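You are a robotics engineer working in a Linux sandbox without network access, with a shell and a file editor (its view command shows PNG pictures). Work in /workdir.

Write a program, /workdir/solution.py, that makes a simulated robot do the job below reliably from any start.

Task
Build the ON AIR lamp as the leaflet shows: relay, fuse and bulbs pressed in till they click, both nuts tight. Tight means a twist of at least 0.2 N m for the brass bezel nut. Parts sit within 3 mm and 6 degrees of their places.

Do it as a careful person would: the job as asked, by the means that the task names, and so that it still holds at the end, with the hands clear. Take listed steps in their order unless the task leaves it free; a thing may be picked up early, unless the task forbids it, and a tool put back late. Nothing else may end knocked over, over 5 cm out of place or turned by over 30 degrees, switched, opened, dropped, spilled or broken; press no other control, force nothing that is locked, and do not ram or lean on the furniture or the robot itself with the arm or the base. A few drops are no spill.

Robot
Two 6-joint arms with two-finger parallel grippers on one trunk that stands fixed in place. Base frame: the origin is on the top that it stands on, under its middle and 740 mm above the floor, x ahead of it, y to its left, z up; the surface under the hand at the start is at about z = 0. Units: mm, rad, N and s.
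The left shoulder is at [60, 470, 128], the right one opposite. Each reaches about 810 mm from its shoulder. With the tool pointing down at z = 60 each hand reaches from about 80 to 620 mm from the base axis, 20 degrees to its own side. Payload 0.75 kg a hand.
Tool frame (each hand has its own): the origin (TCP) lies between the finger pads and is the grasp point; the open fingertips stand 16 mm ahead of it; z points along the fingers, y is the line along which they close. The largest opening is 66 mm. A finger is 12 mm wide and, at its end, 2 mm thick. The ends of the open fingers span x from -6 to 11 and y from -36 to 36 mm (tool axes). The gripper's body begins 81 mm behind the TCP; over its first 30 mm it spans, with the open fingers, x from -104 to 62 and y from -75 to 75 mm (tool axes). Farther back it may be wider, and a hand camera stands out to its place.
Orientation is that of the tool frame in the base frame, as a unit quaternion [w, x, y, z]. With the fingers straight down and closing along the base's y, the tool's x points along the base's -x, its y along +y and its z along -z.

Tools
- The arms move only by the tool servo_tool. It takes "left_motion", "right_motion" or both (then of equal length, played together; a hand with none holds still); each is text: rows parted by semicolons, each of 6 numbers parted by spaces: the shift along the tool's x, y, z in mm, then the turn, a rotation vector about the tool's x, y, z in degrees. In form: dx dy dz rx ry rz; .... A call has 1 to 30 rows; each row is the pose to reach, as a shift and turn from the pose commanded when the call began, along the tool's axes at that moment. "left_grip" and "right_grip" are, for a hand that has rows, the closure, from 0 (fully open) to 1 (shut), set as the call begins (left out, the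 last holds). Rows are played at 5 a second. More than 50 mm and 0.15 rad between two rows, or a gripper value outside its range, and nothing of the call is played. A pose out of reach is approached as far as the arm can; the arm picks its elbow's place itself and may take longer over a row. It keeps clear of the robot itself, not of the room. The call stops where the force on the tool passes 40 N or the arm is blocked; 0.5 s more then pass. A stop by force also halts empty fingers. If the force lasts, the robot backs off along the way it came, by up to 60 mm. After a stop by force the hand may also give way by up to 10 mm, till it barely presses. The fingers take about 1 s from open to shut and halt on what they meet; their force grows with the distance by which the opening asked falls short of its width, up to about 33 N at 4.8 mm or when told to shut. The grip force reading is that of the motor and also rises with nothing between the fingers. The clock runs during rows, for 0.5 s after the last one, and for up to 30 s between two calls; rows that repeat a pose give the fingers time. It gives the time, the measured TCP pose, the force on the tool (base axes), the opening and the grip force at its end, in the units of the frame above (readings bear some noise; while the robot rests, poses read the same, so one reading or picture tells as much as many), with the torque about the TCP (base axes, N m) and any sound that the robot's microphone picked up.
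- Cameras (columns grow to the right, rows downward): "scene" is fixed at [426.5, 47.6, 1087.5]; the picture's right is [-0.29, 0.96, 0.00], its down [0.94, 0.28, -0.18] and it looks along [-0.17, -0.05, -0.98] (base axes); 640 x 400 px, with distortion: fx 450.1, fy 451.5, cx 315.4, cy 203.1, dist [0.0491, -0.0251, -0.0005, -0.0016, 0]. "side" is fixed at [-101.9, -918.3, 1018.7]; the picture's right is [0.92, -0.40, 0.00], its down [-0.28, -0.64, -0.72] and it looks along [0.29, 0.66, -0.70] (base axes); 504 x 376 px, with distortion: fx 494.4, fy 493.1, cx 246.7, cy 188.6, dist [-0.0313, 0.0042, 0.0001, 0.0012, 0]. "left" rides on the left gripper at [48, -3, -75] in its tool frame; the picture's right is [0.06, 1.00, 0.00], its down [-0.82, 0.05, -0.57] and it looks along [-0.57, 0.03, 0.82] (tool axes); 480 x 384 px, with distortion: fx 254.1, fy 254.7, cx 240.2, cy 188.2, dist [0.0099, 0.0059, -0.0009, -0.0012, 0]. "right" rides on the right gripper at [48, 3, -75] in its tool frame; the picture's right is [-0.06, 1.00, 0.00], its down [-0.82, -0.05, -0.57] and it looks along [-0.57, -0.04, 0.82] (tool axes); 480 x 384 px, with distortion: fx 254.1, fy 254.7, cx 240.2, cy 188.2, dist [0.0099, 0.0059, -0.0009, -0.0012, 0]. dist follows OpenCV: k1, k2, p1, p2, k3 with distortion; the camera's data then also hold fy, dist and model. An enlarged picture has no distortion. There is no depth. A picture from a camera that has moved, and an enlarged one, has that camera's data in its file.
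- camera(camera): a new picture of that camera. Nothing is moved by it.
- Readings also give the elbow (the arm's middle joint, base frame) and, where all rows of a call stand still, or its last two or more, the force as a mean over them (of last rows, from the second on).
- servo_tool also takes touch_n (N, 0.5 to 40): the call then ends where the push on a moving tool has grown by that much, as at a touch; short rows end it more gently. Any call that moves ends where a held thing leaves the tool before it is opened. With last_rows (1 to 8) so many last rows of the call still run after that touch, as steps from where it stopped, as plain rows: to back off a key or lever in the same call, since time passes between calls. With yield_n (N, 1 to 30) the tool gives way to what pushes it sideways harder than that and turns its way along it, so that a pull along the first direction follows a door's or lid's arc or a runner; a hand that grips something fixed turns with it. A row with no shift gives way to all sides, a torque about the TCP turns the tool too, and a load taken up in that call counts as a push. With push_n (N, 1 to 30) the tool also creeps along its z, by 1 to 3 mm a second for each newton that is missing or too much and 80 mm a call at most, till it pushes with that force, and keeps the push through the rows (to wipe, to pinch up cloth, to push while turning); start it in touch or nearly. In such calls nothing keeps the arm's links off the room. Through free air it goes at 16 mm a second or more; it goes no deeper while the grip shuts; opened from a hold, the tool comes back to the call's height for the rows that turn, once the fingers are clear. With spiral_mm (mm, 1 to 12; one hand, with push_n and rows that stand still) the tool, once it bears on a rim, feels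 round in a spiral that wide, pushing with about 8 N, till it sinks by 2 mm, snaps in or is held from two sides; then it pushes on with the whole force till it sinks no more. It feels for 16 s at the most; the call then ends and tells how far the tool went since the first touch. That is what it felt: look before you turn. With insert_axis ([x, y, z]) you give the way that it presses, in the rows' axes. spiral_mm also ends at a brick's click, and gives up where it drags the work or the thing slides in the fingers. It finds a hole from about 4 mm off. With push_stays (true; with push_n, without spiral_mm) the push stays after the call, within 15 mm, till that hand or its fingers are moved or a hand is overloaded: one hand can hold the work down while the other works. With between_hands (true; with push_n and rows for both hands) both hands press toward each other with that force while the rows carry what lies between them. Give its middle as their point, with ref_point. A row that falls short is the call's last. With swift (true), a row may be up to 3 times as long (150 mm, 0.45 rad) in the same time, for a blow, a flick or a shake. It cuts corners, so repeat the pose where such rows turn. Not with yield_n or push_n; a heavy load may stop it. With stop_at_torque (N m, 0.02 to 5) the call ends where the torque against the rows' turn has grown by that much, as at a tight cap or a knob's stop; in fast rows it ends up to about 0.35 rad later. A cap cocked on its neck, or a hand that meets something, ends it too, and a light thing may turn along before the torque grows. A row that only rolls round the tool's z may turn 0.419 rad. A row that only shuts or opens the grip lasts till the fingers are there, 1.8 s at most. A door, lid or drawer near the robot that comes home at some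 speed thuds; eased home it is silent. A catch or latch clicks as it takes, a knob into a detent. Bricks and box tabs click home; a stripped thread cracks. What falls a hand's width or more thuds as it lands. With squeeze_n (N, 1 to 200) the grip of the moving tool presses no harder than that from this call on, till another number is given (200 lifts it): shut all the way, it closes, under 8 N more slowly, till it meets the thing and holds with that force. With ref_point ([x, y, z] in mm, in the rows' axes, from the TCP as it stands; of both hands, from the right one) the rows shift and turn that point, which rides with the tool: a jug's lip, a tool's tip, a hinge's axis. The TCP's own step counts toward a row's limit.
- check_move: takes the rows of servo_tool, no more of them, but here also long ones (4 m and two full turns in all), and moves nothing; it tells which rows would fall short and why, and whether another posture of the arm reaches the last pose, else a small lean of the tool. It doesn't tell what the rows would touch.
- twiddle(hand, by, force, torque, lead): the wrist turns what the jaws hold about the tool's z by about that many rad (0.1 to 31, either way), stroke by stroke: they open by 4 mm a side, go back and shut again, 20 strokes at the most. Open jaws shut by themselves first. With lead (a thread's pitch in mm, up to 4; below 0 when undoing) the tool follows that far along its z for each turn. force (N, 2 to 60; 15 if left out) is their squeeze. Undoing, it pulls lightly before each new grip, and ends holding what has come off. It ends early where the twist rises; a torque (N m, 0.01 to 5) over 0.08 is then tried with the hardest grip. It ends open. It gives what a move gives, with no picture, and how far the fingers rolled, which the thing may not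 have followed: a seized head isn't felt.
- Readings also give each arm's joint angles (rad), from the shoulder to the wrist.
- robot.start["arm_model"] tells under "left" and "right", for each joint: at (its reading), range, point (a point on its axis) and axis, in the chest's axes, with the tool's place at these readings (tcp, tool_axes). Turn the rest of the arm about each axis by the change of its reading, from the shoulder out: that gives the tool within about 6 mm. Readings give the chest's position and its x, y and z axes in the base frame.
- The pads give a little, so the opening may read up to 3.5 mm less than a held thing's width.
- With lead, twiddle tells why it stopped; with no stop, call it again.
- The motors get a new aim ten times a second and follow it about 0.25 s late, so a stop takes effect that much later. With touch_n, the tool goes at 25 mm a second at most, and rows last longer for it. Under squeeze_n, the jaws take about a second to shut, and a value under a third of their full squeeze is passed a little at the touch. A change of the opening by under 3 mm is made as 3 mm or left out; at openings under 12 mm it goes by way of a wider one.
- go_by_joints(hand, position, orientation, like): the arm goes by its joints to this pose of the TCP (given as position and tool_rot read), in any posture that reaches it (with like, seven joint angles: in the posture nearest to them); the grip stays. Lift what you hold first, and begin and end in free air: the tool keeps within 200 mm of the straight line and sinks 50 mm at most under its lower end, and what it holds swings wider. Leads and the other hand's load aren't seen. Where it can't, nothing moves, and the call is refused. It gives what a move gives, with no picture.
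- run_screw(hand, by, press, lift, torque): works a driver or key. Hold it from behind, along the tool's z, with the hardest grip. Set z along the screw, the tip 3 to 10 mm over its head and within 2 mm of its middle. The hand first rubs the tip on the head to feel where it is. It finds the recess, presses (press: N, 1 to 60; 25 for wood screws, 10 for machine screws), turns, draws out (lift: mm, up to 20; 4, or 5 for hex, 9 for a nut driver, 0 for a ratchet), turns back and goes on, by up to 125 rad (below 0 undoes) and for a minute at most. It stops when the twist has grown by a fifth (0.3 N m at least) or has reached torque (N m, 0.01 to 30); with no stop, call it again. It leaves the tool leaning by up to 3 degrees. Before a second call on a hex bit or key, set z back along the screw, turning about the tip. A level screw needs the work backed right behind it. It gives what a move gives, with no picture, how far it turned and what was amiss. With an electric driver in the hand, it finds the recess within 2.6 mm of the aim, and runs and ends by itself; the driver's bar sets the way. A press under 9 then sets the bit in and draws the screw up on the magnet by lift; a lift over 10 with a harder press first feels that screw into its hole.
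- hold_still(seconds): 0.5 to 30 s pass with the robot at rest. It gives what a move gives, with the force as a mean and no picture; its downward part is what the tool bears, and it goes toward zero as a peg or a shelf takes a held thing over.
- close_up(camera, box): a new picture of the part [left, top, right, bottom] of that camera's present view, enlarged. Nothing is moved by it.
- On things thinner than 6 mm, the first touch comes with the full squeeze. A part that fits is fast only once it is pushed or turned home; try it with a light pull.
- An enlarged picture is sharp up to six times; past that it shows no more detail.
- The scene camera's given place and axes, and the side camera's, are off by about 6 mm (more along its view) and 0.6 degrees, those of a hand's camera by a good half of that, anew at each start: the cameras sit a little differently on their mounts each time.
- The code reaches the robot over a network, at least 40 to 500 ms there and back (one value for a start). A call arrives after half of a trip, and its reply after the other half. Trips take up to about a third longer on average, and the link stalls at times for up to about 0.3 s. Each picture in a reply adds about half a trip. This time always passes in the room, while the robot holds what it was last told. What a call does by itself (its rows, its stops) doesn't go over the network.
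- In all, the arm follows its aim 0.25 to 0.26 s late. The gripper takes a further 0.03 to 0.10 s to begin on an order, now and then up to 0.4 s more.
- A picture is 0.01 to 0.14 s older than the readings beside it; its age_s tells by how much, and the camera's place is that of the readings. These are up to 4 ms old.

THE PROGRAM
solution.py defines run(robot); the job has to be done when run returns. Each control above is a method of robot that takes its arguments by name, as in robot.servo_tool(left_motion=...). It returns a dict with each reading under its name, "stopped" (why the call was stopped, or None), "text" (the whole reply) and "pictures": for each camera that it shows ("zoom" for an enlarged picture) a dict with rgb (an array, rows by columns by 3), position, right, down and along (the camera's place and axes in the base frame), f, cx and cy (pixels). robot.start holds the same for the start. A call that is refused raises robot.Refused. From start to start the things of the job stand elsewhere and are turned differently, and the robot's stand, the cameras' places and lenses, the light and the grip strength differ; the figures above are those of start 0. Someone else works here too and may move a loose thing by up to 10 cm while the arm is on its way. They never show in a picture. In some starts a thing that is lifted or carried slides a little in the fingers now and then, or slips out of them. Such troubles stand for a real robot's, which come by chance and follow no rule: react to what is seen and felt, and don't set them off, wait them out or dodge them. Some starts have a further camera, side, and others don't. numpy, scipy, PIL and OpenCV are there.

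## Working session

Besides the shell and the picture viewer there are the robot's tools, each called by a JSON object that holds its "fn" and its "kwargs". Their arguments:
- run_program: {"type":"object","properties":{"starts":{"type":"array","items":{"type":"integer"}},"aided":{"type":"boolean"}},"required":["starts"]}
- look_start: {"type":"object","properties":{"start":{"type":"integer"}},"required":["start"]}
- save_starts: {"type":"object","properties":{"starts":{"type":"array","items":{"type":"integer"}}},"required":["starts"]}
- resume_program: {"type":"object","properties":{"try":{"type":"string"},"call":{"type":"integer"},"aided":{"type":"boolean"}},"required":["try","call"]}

Start 0 reads:
time_s: 0.0
left_position: [325.2, 135.2, 221.7]
left_tool_rot: [-0.005, 0.002, 1.0, 0.007]
left_wrist_force: [0.3, 0.0, -0.2]
left_ft_torque: [0.0, -0.06, 0.01]
left_grip_width: 65.9
left_grasp_force: 0.1
left_joint angles: [0.901, 0.248, 0.0, 1.265, 0.0, 1.648, 0.895]
left_elbow: [142.2, 367.1, 404.1]
right_position: [318.5, -151.5, 222.6]
right_tool_rot: [-0.004, -0.003, 1.0, -0.006]
right_wrist_force: [0.8, -0.2, -0.5]
right_ft_torque: [0.05, -0.01, 0.01]
right_grip_width: 65.9
right_grasp_force: 0.0
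right_joint angles: [0.89, 0.183, 0.0, 1.353, 0.0, 1.621, 0.885]
right_elbow: [131.1, -381.9, 412.1]
chest position: [0.0, 0.0, 127.9]
chest axes: [[1.0, 0.0, 0.0], [0.0, 1.0, 0.0], [0.0, 0.0, 1.0]]
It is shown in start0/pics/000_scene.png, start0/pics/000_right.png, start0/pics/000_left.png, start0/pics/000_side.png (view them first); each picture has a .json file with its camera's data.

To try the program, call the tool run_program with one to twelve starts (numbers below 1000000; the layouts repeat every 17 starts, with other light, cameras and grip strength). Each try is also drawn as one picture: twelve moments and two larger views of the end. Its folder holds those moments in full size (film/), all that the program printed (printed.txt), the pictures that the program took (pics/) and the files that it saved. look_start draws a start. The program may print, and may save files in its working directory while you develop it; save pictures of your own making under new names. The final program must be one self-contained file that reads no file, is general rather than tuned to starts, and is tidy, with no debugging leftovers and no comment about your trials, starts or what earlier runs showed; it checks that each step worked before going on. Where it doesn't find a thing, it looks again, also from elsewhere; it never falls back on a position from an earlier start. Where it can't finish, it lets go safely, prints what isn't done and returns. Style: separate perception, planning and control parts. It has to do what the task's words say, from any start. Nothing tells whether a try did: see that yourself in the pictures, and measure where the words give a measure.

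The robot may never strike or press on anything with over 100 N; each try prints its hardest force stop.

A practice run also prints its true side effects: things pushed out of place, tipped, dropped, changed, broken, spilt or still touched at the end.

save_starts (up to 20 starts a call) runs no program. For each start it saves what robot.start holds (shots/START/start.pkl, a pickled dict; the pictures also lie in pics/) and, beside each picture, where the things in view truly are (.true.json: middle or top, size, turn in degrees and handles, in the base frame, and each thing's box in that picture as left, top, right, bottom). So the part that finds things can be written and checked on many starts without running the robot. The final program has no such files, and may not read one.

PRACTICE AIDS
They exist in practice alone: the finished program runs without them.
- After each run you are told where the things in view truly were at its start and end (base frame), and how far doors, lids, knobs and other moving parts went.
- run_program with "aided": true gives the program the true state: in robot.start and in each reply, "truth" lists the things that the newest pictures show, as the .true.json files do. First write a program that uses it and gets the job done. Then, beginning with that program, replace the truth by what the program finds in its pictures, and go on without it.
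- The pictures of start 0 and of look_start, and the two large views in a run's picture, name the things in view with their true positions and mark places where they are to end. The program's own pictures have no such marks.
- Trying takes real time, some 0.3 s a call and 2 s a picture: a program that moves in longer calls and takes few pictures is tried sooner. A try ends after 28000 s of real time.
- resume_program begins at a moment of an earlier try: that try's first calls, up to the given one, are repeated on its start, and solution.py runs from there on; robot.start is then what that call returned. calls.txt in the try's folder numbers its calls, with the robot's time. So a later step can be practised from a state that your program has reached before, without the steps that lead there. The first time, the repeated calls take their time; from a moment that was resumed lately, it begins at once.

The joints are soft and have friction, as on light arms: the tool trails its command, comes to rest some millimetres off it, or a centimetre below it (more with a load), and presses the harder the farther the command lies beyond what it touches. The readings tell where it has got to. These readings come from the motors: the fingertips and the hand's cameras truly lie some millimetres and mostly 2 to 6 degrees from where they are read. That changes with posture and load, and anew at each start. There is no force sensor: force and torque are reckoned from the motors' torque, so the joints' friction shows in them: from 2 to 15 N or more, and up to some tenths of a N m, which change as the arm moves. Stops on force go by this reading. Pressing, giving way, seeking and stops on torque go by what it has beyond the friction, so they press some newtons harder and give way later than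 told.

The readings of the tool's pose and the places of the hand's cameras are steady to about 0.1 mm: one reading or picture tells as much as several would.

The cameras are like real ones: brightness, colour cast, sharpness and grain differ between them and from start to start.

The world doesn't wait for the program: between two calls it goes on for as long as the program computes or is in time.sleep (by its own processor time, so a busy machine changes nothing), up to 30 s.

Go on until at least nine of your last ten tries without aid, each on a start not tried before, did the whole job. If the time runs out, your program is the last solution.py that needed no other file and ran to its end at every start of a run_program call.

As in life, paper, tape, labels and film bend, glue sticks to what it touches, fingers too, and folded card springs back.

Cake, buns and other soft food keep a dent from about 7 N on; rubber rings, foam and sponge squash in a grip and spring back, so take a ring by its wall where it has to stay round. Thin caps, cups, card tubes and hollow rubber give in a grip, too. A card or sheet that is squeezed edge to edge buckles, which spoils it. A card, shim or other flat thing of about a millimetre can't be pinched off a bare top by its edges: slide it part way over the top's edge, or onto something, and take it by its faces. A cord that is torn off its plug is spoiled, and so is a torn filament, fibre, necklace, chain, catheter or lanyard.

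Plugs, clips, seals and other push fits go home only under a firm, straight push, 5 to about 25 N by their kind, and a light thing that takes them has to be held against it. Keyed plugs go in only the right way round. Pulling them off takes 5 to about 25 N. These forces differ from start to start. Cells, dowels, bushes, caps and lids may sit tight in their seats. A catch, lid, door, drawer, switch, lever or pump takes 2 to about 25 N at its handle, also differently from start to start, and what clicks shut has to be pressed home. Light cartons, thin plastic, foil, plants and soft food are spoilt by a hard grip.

```bash
cd /workdir; ls -laR . | head -60; cat start0/pics/*.json; nproc; free -g; python3 -c "import numpy, scipy, cv2, PIL; print(numpy.__version__, scipy.__version__, cv2.__version__, PIL.__version__)"; python3 --version
```

```text
.:
total 16
drwxr-xr-x  4 agent agent 4096 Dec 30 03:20 .
drwxr-xr-x 22 root  root  4096 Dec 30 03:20 ..
drwxr-xr-x  2 agent agent 4096 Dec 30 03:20 pics
drwxr-xr-x  3 agent agent 4096 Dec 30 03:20 start0

./pics:
total 8
drwxr-xr-x 2 agent agent 4096 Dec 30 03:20 .
drwxr-xr-x 4 agent agent 4096 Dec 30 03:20 ..

./start0:
total 12
drwxr-xr-x 3 agent agent 4096 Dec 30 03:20 .
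drwxr-xr-x 4 agent agent 4096 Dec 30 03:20 ..
drwxr-xr-x 2 agent agent 4096 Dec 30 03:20 pics

./start0/pics:
total 1176
drwxr-xr-x 2 agent agent   4096 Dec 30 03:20 .
drwxr-xr-x 3 agent agent   4096 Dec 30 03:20 ..
-rw-r--r-- 1 agent agent    272 Jan  1  1970 000_left.json
-rw-r--r-- 1 agent agent 239258 Jan  1  1970 000_left.png
-rw-r--r-- 1 agent agent    275 Jan  1  1970 000_right.json
-rw-r--r-- 1 agent agent 255649 Jan  1  1970 000_right.png
-rw-r--r-- 1 agent agent    274 Jan  1  1970 000_scene.json
-rw-r--r-- 1 agent agent 356631 Jan  1  1970 000_scene.png
-rw-r--r-- 1 agent agent    274 Jan  1  1970 000_side.json
-rw-r--r-- 1 agent agent 316084 Jan  1  1970 000_side.png
{"position": [278.1, 131.3, 296.8], "right": [-0.0547, 0.9984, 0.0154], "down": [0.8223, 0.0362, 0.5679], "along": [0.5664, 0.0439, -0.823], "f": 254.1, "cx": 240.2, "cy": 188.2, "fy": 254.7, "dist": [0.0099, 0.0059, -0.0009, -0.0012, 0], "model": "radial", "age_s": 0.02}{"position": [271.1, -146.5, 297.7], "right": [0.0554, 0.9984, -0.0128], "down": [0.8213, -0.0383, 0.5691], "along": [0.5677, -0.042, -0.8222], "f": 254.1, "cx": 240.2, "cy": 188.2, "fy": 254.7, "dist": [0.0099, 0.0059, -0.0009, -0.0012, 0], "model": "radial", "age_s": 0.03}{"position": [426.5, 47.6, 1087.5], "right": [-0.2876, 0.9577, 0.0], "down": [0.9425, 0.283, -0.1779], "along": [-0.1704, -0.0512, -0.9841], "f": 450.1, "cx": 315.4, "cy": 203.1, "fy": 451.5, "dist": [0.0491, -0.0251, -0.0005, -0.0016, 0], "model": "radial", "age_s": 0.017}{"position": [-101.9, -918.3, 1018.7], "right": [0.9155, -0.4024, 0.0], "down": [-0.2801, -0.6372, -0.718], "along": [0.2889, 0.6573, -0.696], "f": 494.4, "cx": 246.7, "cy": 188.6, "fy": 493.1, "dist": [-0.0313, 0.0042, 0.0001, 0.0012, 0], "model": "radial", "age_s": 0.038}2
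               total        used        free      shared  buff/cache   available
Mem:               3           0           3           0           0           3
Swap:              0           0           0
2.3.5 1.16.1 4.12.0 12.3.0
Python 3.13.15
```

View /workdir/start0/pics/000_scene.png

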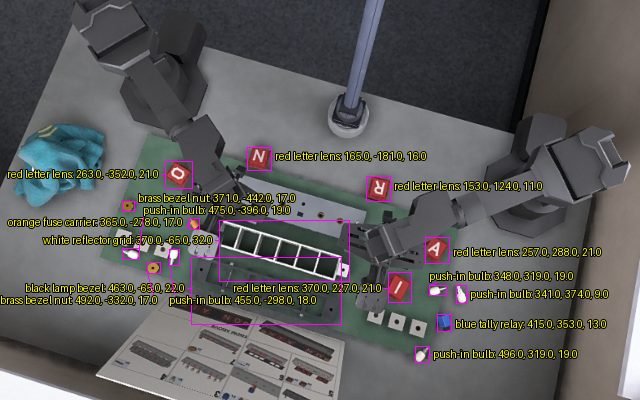

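View /workdir/start0/pics/000_right.png

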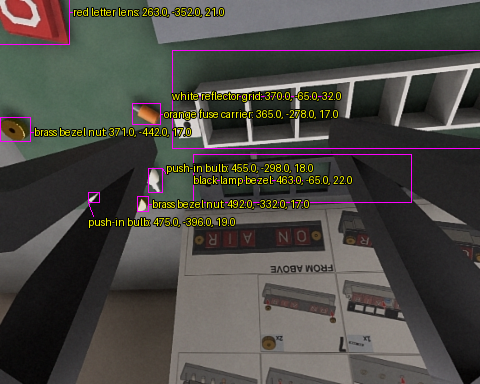

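View /workdir/start0/pics/000_left.png

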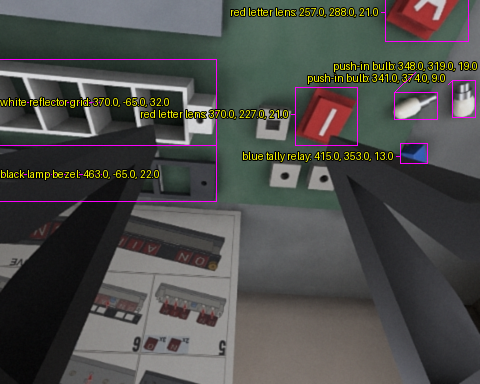

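View /workdir/start0/pics/000_side.png

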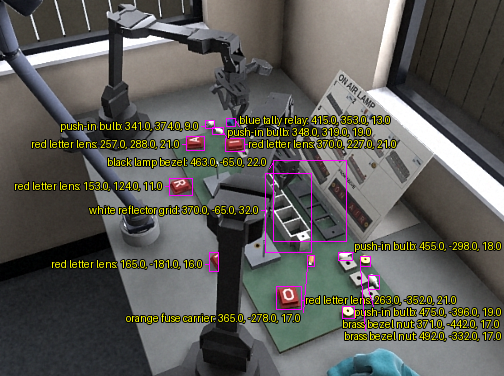

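{"fn": "save_starts", "kwargs": {"starts": [0,1,2,3,4,5,6,7,8,9,10,11,12,13,14,15,16]}}

```text
shots/0: start.pkl, pics/000_scene.true.json, pics/000_right.true.json, pics/000_left.true.json, pics/000_side.true.json
shots/1: start.pkl, pics/000_scene.true.json, pics/000_right.true.json, pics/000_left.true.json, pics/000_side.true.json
shots/2: start.pkl, pics/000_scene.true.json, pics/000_right.true.json, pics/000_left.true.json, pics/000_side.true.json
shots/3: start.pkl, pics/000_scene.true.json, pics/000_right.true.json, pics/000_left.true.json, pics/000_side.true.json
shots/4: start.pkl, pics/000_scene.true.json, pics/000_right.true.json, pics/000_left.true.json, pics/000_side.true.json
shots/5: start.pkl, pics/000_scene.true.json, pics/000_right.true.json, pics/000_left.true.json, pics/000_side.true.json
shots/6: start.pkl, pics/000_scene.true.json, pics/000_right.true.json, pics/000_left.true.json, pics/000_side.true.json
shots/7: start.pkl, pics/000_scene.true.json, pics/000_right.true.json, pics/000_left.true.json, pics/000_side.true.json
shots/8: start.pkl, pics/000_scene.true.json, pics/000_right.true.json, pics/000_left.true.json, pics/000_side.true.json
shots/9: start.pkl, pics/000_scene.true.json, pics/000_right.true.json, pics/000_left.true.json, pics/000_side.true.json
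shots/10: start.pkl, pics/000_scene.true.json, pics/000_right.true.json, pics/000_left.true.json, pics/000_side.true.json
shots/11: start.pkl, pics/000_scene.true.json, pics/000_right.true.json, pics/000_left.true.json, pics/000_side.true.json
shots/12: start.pkl, pics/000_scene.true.json, pics/000_right.true.json, pics/000_left.true.json, pics/000_side.true.json
shots/13: start.pkl, pics/000_scene.true.json, pics/000_right.true.json, pics/000_left.true.json, pics/000_side.true.json
shots/14: start.pkl, pics/000_scene.true.json, pics/000_right.true.json, pics/000_left.true.json, pics/000_side.true.json
shots/15: start.pkl, pics/000_scene.true.json, pics/000_right.true.json, pics/000_left.true.json, pics/000_side.true.json
shots/16: start.pkl, pics/000_scene.true.json, pics/000_right.true.json, pics/000_left.true.json, pics/000_side.true.json
```

{"fn": "look_start", "kwargs": {"start": 1}}

```text
time_s: 0.0
left_position: [366.1, 199.9, 222.8]
left_tool_rot: [-0.005, 0.002, 1.0, 0.005]
left_wrist_force: [-0.3, 0.1, 0.5]
left_ft_torque: [-0.04, -0.03, 0.03]
left_grip_width: 66.0
left_grasp_force: 0.0
left_joint angles: [0.723, 0.176, 0.0, 1.361, 0.0, 1.618, 0.719]
left_elbow: [143.1, 395.8, 413.0]
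right_position: [339.4, -95.6, 222.3]
right_tool_rot: [-0.004, -0.003, 1.0, -0.005]
right_wrist_force: [-0.4, -0.9, -0.7]
right_ft_torque: [-0.02, -0.01, 0.03]
right_grip_width: 66.0
right_grasp_force: 0.0
right_joint angles: [0.93, 0.403, 0.0, 1.03, 0.0, 1.721, 0.925]
right_elbow: [163.1, -332.0, 381.2]
chest position: [0.0, -0.0, 127.8]
chest axes: [[1.0, 0.0004, 0.0], [-0.0004, 1.0, 0.0], [0.0, 0.0, 1.0]]
pictures: runs/002_start1/pics/000_scene.png, runs/002_start1/pics/000_right.png, runs/002_start1/pics/000_left.png, runs/002_start1/pics/000_side.png
```

```bash
cd /workdir; ls shots/0 shots/0/pics; cat shots/0/pics/000_scene.true.json; echo; python3 -c "
import pickle
s=pickle.load(open('shots/0/start.pkl','rb'))
for k,v in s.items():
    if k=='pictures':
        for c,p in v.items(): print(c,{a:(b.shape if a=='rgb' else b) for a,b in p.items()})
    else: print(k,repr(v))
"
```

```text
shots/0:
pics
start.pkl

shots/0/pics:
000_left.json
000_left.png
000_left.true.json
000_right.json
000_right.png
000_right.true.json
000_scene.json
000_scene.png
000_scene.true.json
000_side.json
000_side.png
000_side.true.json
{"time_s": 0.0, "things": [{"name": "white reflector grid", "centre": [370.0, -65.0, 32.0], "size": [340.0, 58.0, 43.0], "yaw": -90.0, "tilt": 0, "foot_top_z": [10.0, 53.0], "box": [219, 220, 349, 281]}, {"name": "red letter lens", "centre": [263.0, -352.0, 21.0], "size": [47.0, 55.0, 22.0], "yaw": -14.0, "tilt": 0, "foot_top_z": [10.0, 32.0], "box": [165, 161, 192, 188]}, {"name": "red letter lens", "centre": [165.0, -181.0, 16.0], "size": [47.0, 55.0, 21.0], "yaw": -85.0, "tilt": 14, "foot_top_z": [-1.0, 34.0], "box": [247, 147, 271, 170]}, {"name": "red letter lens", "centre": [257.0, 288.0, 21.0], "size": [47.0, 55.0, 21.0], "yaw": 73.0, "tilt": 0, "foot_top_z":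 [10.0, 31.0], "box": [425, 237, 449, 263]}, {"name": "red letter lens", "centre": [370.0, 227.0, 21.0], "size": [47.0, 55.0, 21.0], "yaw": 77.0, "tilt": 0, "foot_top_z": [10.0, 31.0], "box": [388, 272, 411, 302]}, {"name": "red letter lens", "centre": [153.0, 124.0, 11.0], "size": [47.0, 55.0, 22.0], "yaw": -88.0, "tilt": 0, "foot_top_z": [0.0, 22.0], "box": [366, 176, 390, 201]}, {"name": "black lamp bezel", "centre": [463.0, -65.0, 22.0], "size": [344.0, 58.0, 8.0], "yaw": -90.0, "tilt": 0, "foot_top_z": [18.0, 26.0], "box": [191, 257, 341, 324]}, {"name": "blue tally relay", "centre": [415.0, 353.0, 13.0], "size": [22.0, 17.0, 35.0], "yaw": -59.0, "tilt": 90, "foot_top_z": [0.0, 26.0], "box": [437, 314, 451, 331]}, {"name": "orange fuse carrier", "centre": [365.0, -278.0, 17.0], "size": [14.0, 14.0, 29.0], "yaw": 142.0, "tilt": 90, "foot_top_z": [9.0, 25.0], "box": [189, 218, 199, 229]}, {"name": "push-in bulb", "centre": [341.0, 374.0, 9.0], "size": [18.0, 18.0, 39.0], "yaw": -150.0, "tilt": 90, "foot_top_z": [0.0, 18.0], "box": [456, 285, 466, 303]}, {"name": "push-in bulb", "centre": [348.0, 319.0, 19.0], "size": [18.0, 18.0, 39.0], "yaw": -147.0, "tilt": 90, "foot_top_z": [8.0, 30.0], "box": [429, 285, 446, 295]}, {"name": "push-in bulb", "centre": [496.0, 319.0, 19.0], "size": [18.0, 18.0, 39.0], "yaw": -119.0, "tilt": 90, "foot_top_z": [8.0, 30.0], "box": [415, 346, 429, 362]}, {"name": "push-in bulb", "centre": [455.0, -298.0, 18.0], "size": [18.0, 18.0, 39.0], "yaw": 68.0, "tilt": 82, "foot_top_z": [5.0, 32.0], "box": [169, 249, 179, 265]}, {"name": "push-in bulb", "centre": [475.0, -396.0, 19.0], "size": [18.0, 18.0, 39.0], "yaw": 175.0, "tilt": 90, "foot_top_z": [8.0, 30.0], "box": [122, 248, 139, 259]}, {"name": "brass bezel nut", "centre": [371.0, -442.0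, 17.0], "size": [26.0, 26.0, 13.0], "yaw": -18.0, "tilt": 0, "foot_top_z": [10.0, 23.0], "box": [122, 201, 134, 211]}, {"name": "brass bezel nut", "centre": [492.0, -332.0, 17.0], "size": [26.0, 26.0, 13.0], "yaw": 176.0, "tilt": 0, "foot_top_z": [10.0, 23.0], "box": [147, 262, 160, 273]}]}
stopped None
text 'time_s: 0.0\nleft_position: [325.2, 135.2, 221.7]\nleft_tool_rot: [-0.005, 0.002, 1.0, 0.007]\nleft_wrist_force: [0.3, 0.0, -0.2]\nleft_ft_torque: [0.0, -0.06, 0.01]\nleft_grip_width: 65.9\nleft_grasp_force: 0.1\nleft_joint angles: [0.901, 0.248, 0.0, 1.265, 0.0, 1.648, 0.895]\nleft_elbow: [142.2, 367.1, 404.1]\nright_position: [318.5, -151.5, 222.6]\nright_tool_rot: [-0.004, -0.003, 1.0, -0.006]\nright_wrist_force: [0.8, -0.2, -0.5]\nright_ft_torque: [0.05, -0.01, 0.01]\nright_grip_width: 65.9\nright_grasp_force: 0.0\nright_joint angles: [0.89, 0.183, 0.0, 1.353, 0.0, 1.621, 0.885]\nright_elbow: [131.1, -381.9, 412.1]\nchest position: [0.0, 0.0, 127.9]\nchest axes: [[1.0, 0.0, 0.0], [0.0, 1.0, 0.0], [0.0, 0.0, 1.0]]'
time_s 0.0
left_position [325.2, 135.2, 221.7]
left_tool_rot [-0.005, 0.002, 1.0, 0.007]
left_wrist_force [0.3, 0.0, -0.2]
left_ft_torque [0.0, -0.06, 0.01]
left_grip_width 65.9
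left_grasp_force 0.1
left_joint angles [0.901, 0.248, 0.0, 1.265, 0.0, 1.648, 0.895]
left_elbow [142.2, 367.1, 404.1]
right_position [318.5, -151.5, 222.6]
right_tool_rot [-0.004, -0.003, 1.0, -0.006]
right_wrist_force [0.8, -0.2, -0.5]
right_ft_torque [0.05, -0.01, 0.01]
right_grip_width 65.9
right_grasp_force 0.0
right_joint angles [0.89, 0.183, 0.0, 1.353, 0.0, 1.621, 0.885]
right_elbow [131.1, -381.9, 412.1]
chest position [0.0, 0.0, 127.9]
chest axes [[1.0, 0.0, 0.0], [0.0, 1.0, 0.0], [0.0, 0.0, 1.0]]
scene {'position': array([ 426.5,   47.6, 1087.5]), 'right': array([-0.2876,  0.9577,  0.    ]), 'down': array([ 0.9425,  0.283 , -0.1779]), 'along': array([-0.1704, -0.0512, -0.9841]), 'f': 450.1, 'cx': 315.4, 'cy': 203.1, 'fy': 451.5, 'dist': array([ 0.0491, -0.0251, -0.0005, -0.0016,  0.    ]), 'model': 'radial', 'age_s': 0.017, 'rgb': (400, 640, 3)}
right {'position': array([ 271.1, -146.5,  297.7]), 'right': array([ 0.0554,  0.9984, -0.0128]), 'down': array([ 0.8213, -0.0383,  0.5691]), 'along': array([ 0.5677, -0.042 , -0.8222]), 'f': 254.1, 'cx': 240.2, 'cy': 188.2, 'fy': 254.7, 'dist': array([ 0.0099,  0.0059, -0.0009, -0.0012,  0.    ]), 'model': 'radial', 'age_s': 0.03, 'rgb': (384, 480, 3)}
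left {'position': array([278.1, 131.3, 296.8]), 'right': array([-0.0547,  0.9984,  0.0154]), 'down': array([0.8223, 0.0362, 0.5679]), 'along': array([ 0.5664,  0.0439, -0.823 ]), 'f': 254.1, 'cx': 240.2, 'cy': 188.2, 'fy': 254.7, 'dist': array([ 0.0099,  0.0059, -0.0009, -0.0012,  0.    ]), 'model': 'radial', 'age_s': 0.02, 'rgb': (384, 480, 3)}
side {'position': array([-101.9, -918.3, 1018.7]), 'right': array([ 0.9155, -0.4024,  0.    ]), 'down': array([-0.2801, -0.6372, -0.718 ]), 'along': array([ 0.2889,  0.6573, -0.696 ]), 'f': 494.4, 'cx': 246.7, 'cy': 188.6, 'fy': 493.1, 'dist': array([-0.0313,  0.0042,  0.0001,  0.0012,  0.    ]), 'model': 'radial', 'age_s': 0.038, 'rgb': (376, 504, 3)}
arm_model {'left': {'at': [0.90042, 0.24766, 0.0, 1.26536, 0.00017, 1.64689, 0.89535], 'range': [[-3.05433, 3.05433], [-1.81514, 1.22173], [0.0, 0.0], [0.03491, 3.10669], [-3.05433, 3.05433], [-1.8326, 2.19911], [-3.05433, 3.05433]], 'point': [[60.0, 470.0, -48.0], [60.0, 470.0, 0.0], [60.0, 470.0, 0.0], [141.6, 367.1, 276.3], [265.6, 210.7, 287.8], [327.6, 132.4, 293.6], [326.4, 133.9, 188.9]], 'axis': [[0.0, 0.0, -1.0], [0.7836, 0.6212, 0.0], [0.0, 0.0, 0.0], [0.7836, 0.6212, 0.0], [-0.6202, 0.7823, -0.0578], [0.7836, 0.6212, -0.0001], [0.0114, -0.0142, 0.9998]], 'slides': [False, False, False, False, False, False, False], 'tcp': [325.4, 135.3, 93.9], 'tool_axes': [[-0.9999, 0.0042, 0.0107], [0.0044, 0.9999, 0.0141], [-0.0106, 0.0142, -0.9998]]}, 'right': {'at': [0.88942, 0.18396, 0.0, 1.35228, -0.00035, 1.62141, 0.88418], 'range': [[-3.05433, 3.05433], [-1.81514, 1.22173], [0.0, 0.0], [0.03491, 3.10669], [-3.05433, 3.05433], [-1.8326, 2.19911], [-3.05433, 3.05433]], 'point': [[60.0, -470.0, -48.0], [60.0, -470.0, 0.0], [60.0, -470.0, 0.0], [131.4, -381.9, 284.1], [257.3, -226.6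, 291.0], [320.3, -149.0, 294.4], [319.2, -150.4, 189.7]], 'axis': [[0.0, 0.0, 1.0], [-0.7767, 0.6298, 0.0], [0.0, 0.0, 0.0], [-0.7767, 0.6298, 0.0], [0.6294, 0.7763, 0.0345], [-0.7767, 0.6298, -0.0004], [-0.0098, -0.0127, -0.9999]], 'slides': [False, False, False, False, False, False, False], 'tcp': [318.4, -151.6, 94.7], 'tool_axes': [[-0.9999, -0.0045, 0.009], [-0.0046, 0.9999, -0.0127], [-0.009, -0.0127, -0.9999]]}}
```

View /workdir/shots/0/pics/000_scene.png

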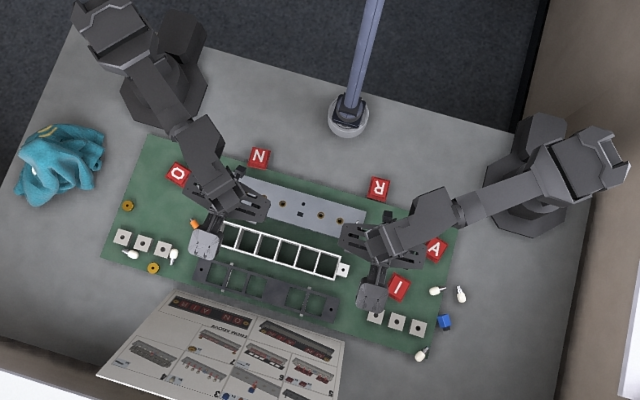

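View /workdir/runs/002_start1/pics/000_scene.png

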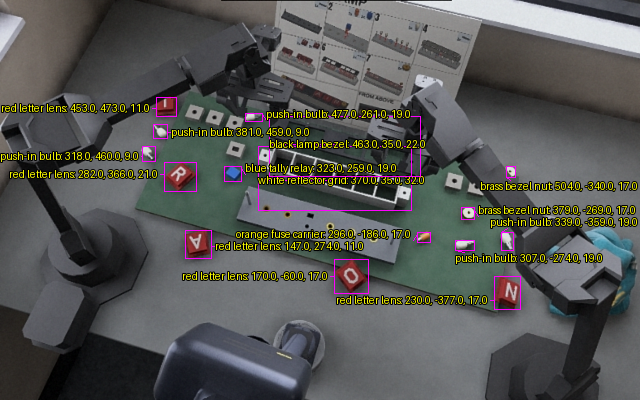

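```bash
cd /workdir; mkdir -p dev view; cat > dev/mont.py <<'E'
import sys,cv2,numpy as np
def mont(files,out,cols,scale=1.0,labels=None):
    ims=[cv2.imread(f) if isinstance(f,str) else f for f in files]
    ims=[cv2.resize(i,None,fx=scale,fy=scale,interpolation=cv2.INTER_AREA if scale<1 else cv2.INTER_CUBIC) for i in ims]
    h=max(i.shape[0] for i in ims); w=max(i.shape[1] for i in ims)
    rows=(len(ims)+cols-1)//cols
    M=np.zeros((rows*h,cols*w,3),np.uint8)
    for k,i in enumerate(ims):
        r,c=divmod(k,cols); M[r*h:r*h+i.shape[0],c*w:c*w+i.shape[1]]=i
        if labels: cv2.putText(M,str(labels[k]),(c*w+4,r*h+16),0,0.5,(0,255,255),1)
    cv2.imwrite(out,M)
if __name__=='__main__':
    out=sys.argv[1]; cols=int(sys.argv[2]); sc=float(sys.argv[3]); fs=sys.argv[4:]
    import os
    mont(fs,out,cols,sc,[os.path.basename(f)[:-4] for f in fs])
E
python3 -c "
import sys; sys.path.insert(0,'dev')
from mont import mont
mont([f'shots/{i}/pics/000_scene.png' for i in range(1,10)],'view/a.png',3,1.0,list(range(1,10)))
mont([f'shots/{i}/pics/000_scene.png' for i in range(10,17)],'view/b.png',3,1.0,list(range(10,17)))
"
python3 - <<'E'
import json,pickle
for i in range(17):
    s=pickle.load(open(f'/workdir/shots/{i}/start.pkl','rb'))
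    p=s['pictures']['scene']
    print(i,p['position'],p['along'],p['f'],p['rgb'].shape,list(s['pictures']), s['pictures']['left']['f'],s['pictures']['left']['rgb'].shape, s['chest position'], s['arm_model']['left']['point'][1])
E
```

```text
0 [ 426.5   47.6 1087.5] [-0.1704 -0.0512 -0.9841] 450.1 (400, 640, 3) ['scene', 'right', 'left', 'side'] 254.1 (384, 480, 3) [0.0, 0.0, 127.9] [60.0, 470.0, 0.0]
1 [-144.5  -67.4 1098.8] [ 0.3909  0.1123 -0.9135] 530.2 (400, 640, 3) ['scene', 'right', 'left', 'side'] 254.1 (384, 480, 3) [0.0, -0.0, 127.8] [60.0, 470.0, 0.0]
2 [  66.5 -121.  1162.5] [ 0.2092  0.0612 -0.976 ] 530.2 (400, 640, 3) ['scene', 'right', 'left', 'side'] 254.1 (384, 480, 3) [0.1, 0.2, 128.1] [60.0, 470.0, 0.0]
3 [ 607.1   49.7 1457. ] [-0.2691 -0.004  -0.9631] 530.2 (400, 640, 3) ['scene', 'right', 'left', 'side'] 254.1 (384, 480, 3) [0.0, 0.0, 127.9] [60.0, 470.0, 0.0]
4 [ 599.6   95.4 1058. ] [-0.3445 -0.0497 -0.9375] 468.0 (400, 640, 3) ['scene', 'right', 'left', 'side'] 254.1 (384, 480, 3) [0.0, 0.1, 128.1] [60.0, 470.0, 0.0]
5 [-122.3 -138.1 1424.4] [ 0.311   0.1327 -0.9411] 530.2 (400, 640, 3) ['scene', 'right', 'left', 'side'] 254.1 (384, 480, 3) [0.1, 0.0, 128.2] [60.0, 470.0, 0.0]
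6 [  77.4 -226.9 1100.6] [ 0.1751  0.3256 -0.9292] 358.9 (400, 640, 3) ['scene', 'right', 'left', 'side'] 254.1 (384, 480, 3) [0.0, -0.1, 128.1] [60.0, 470.0, 0.0]
7 [ 570.5  272.4 1092.1] [-0.2564 -0.1955 -0.9466] 430.7 (400, 640, 3) ['scene', 'right', 'left', 'side'] 254.1 (384, 480, 3) [0.1, 0.1, 128.2] [60.0, 470.0, 0.0]
8 [ 414.5   79.2 1485.9] [-0.1115 -0.0159 -0.9936] 530.2 (400, 640, 3) ['scene', 'right', 'left', 'side'] 254.1 (384, 480, 3) [-0.0, 0.1, 128.0] [60.0, 470.0, 0.0]
9 [ 479.2  123.9 1480.5] [-0.1358 -0.0572 -0.9891] 530.2 (400, 640, 3) ['scene', 'right', 'left', 'side'] 254.1 (384, 480, 3) [0.0, -0.1, 127.7] [60.0, 470.0, 0.0]
10 [ 439.9  -80.5 1151.3] [-0.1101  0.1026 -0.9886] 370.1 (400, 640, 3) ['scene', 'right', 'left', 'side'] 254.1 (384, 480, 3) [-0.1, 0.1, 128.0] [60.0, 470.0, 0.0]
11 [ -95.4  137.8 1475.2] [ 0.2423 -0.0527 -0.9688] 530.2 (400, 640, 3) ['scene', 'right', 'left', 'side'] 254.1 (384, 480, 3) [-0.1, 0.1, 128.1] [60.0, 470.0, 0.0]
12 [-124.3   58.6 1466.3] [ 0.2805 -0.0117 -0.9598] 530.2 (400, 640, 3) ['scene', 'right', 'left', 'side'] 254.1 (384, 480, 3) [-0.1, 0.1, 127.9] [60.0, 470.0, 0.0]
13 [  23.9  284.6 1073.6] [ 0.2446 -0.1968 -0.9494] 463.6 (400, 640, 3) ['scene', 'right', 'left', 'side'] 254.1 (384, 480, 3) [0.1, 0.1, 128.2] [60.0, 470.0, 0.0]
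14 [ 397.2   44.7 1483.5] [-0.097  -0.0276 -0.9949] 530.2 (400, 640, 3) ['scene', 'right', 'left', 'side'] 254.1 (384, 480, 3) [-0.1, 0.1, 128.1] [60.0, 470.0, 0.0]
15 [ 553.7  -80.6 1092.6] [-0.3001  0.1528 -0.9416] 416.2 (400, 640, 3) ['scene', 'right', 'left', 'side'] 254.1 (384, 480, 3) [-0.0, 0.1, 128.1] [60.0, 470.0, 0.0]
16 [  33.9  103.3 1104.5] [ 0.1851 -0.1117 -0.9764] 405.5 (400, 640, 3) ['scene', 'right', 'left', 'side'] 254.1 (384, 480, 3) [0.0, -0.1, 128.1] [60.0, 470.0, 0.0]
```

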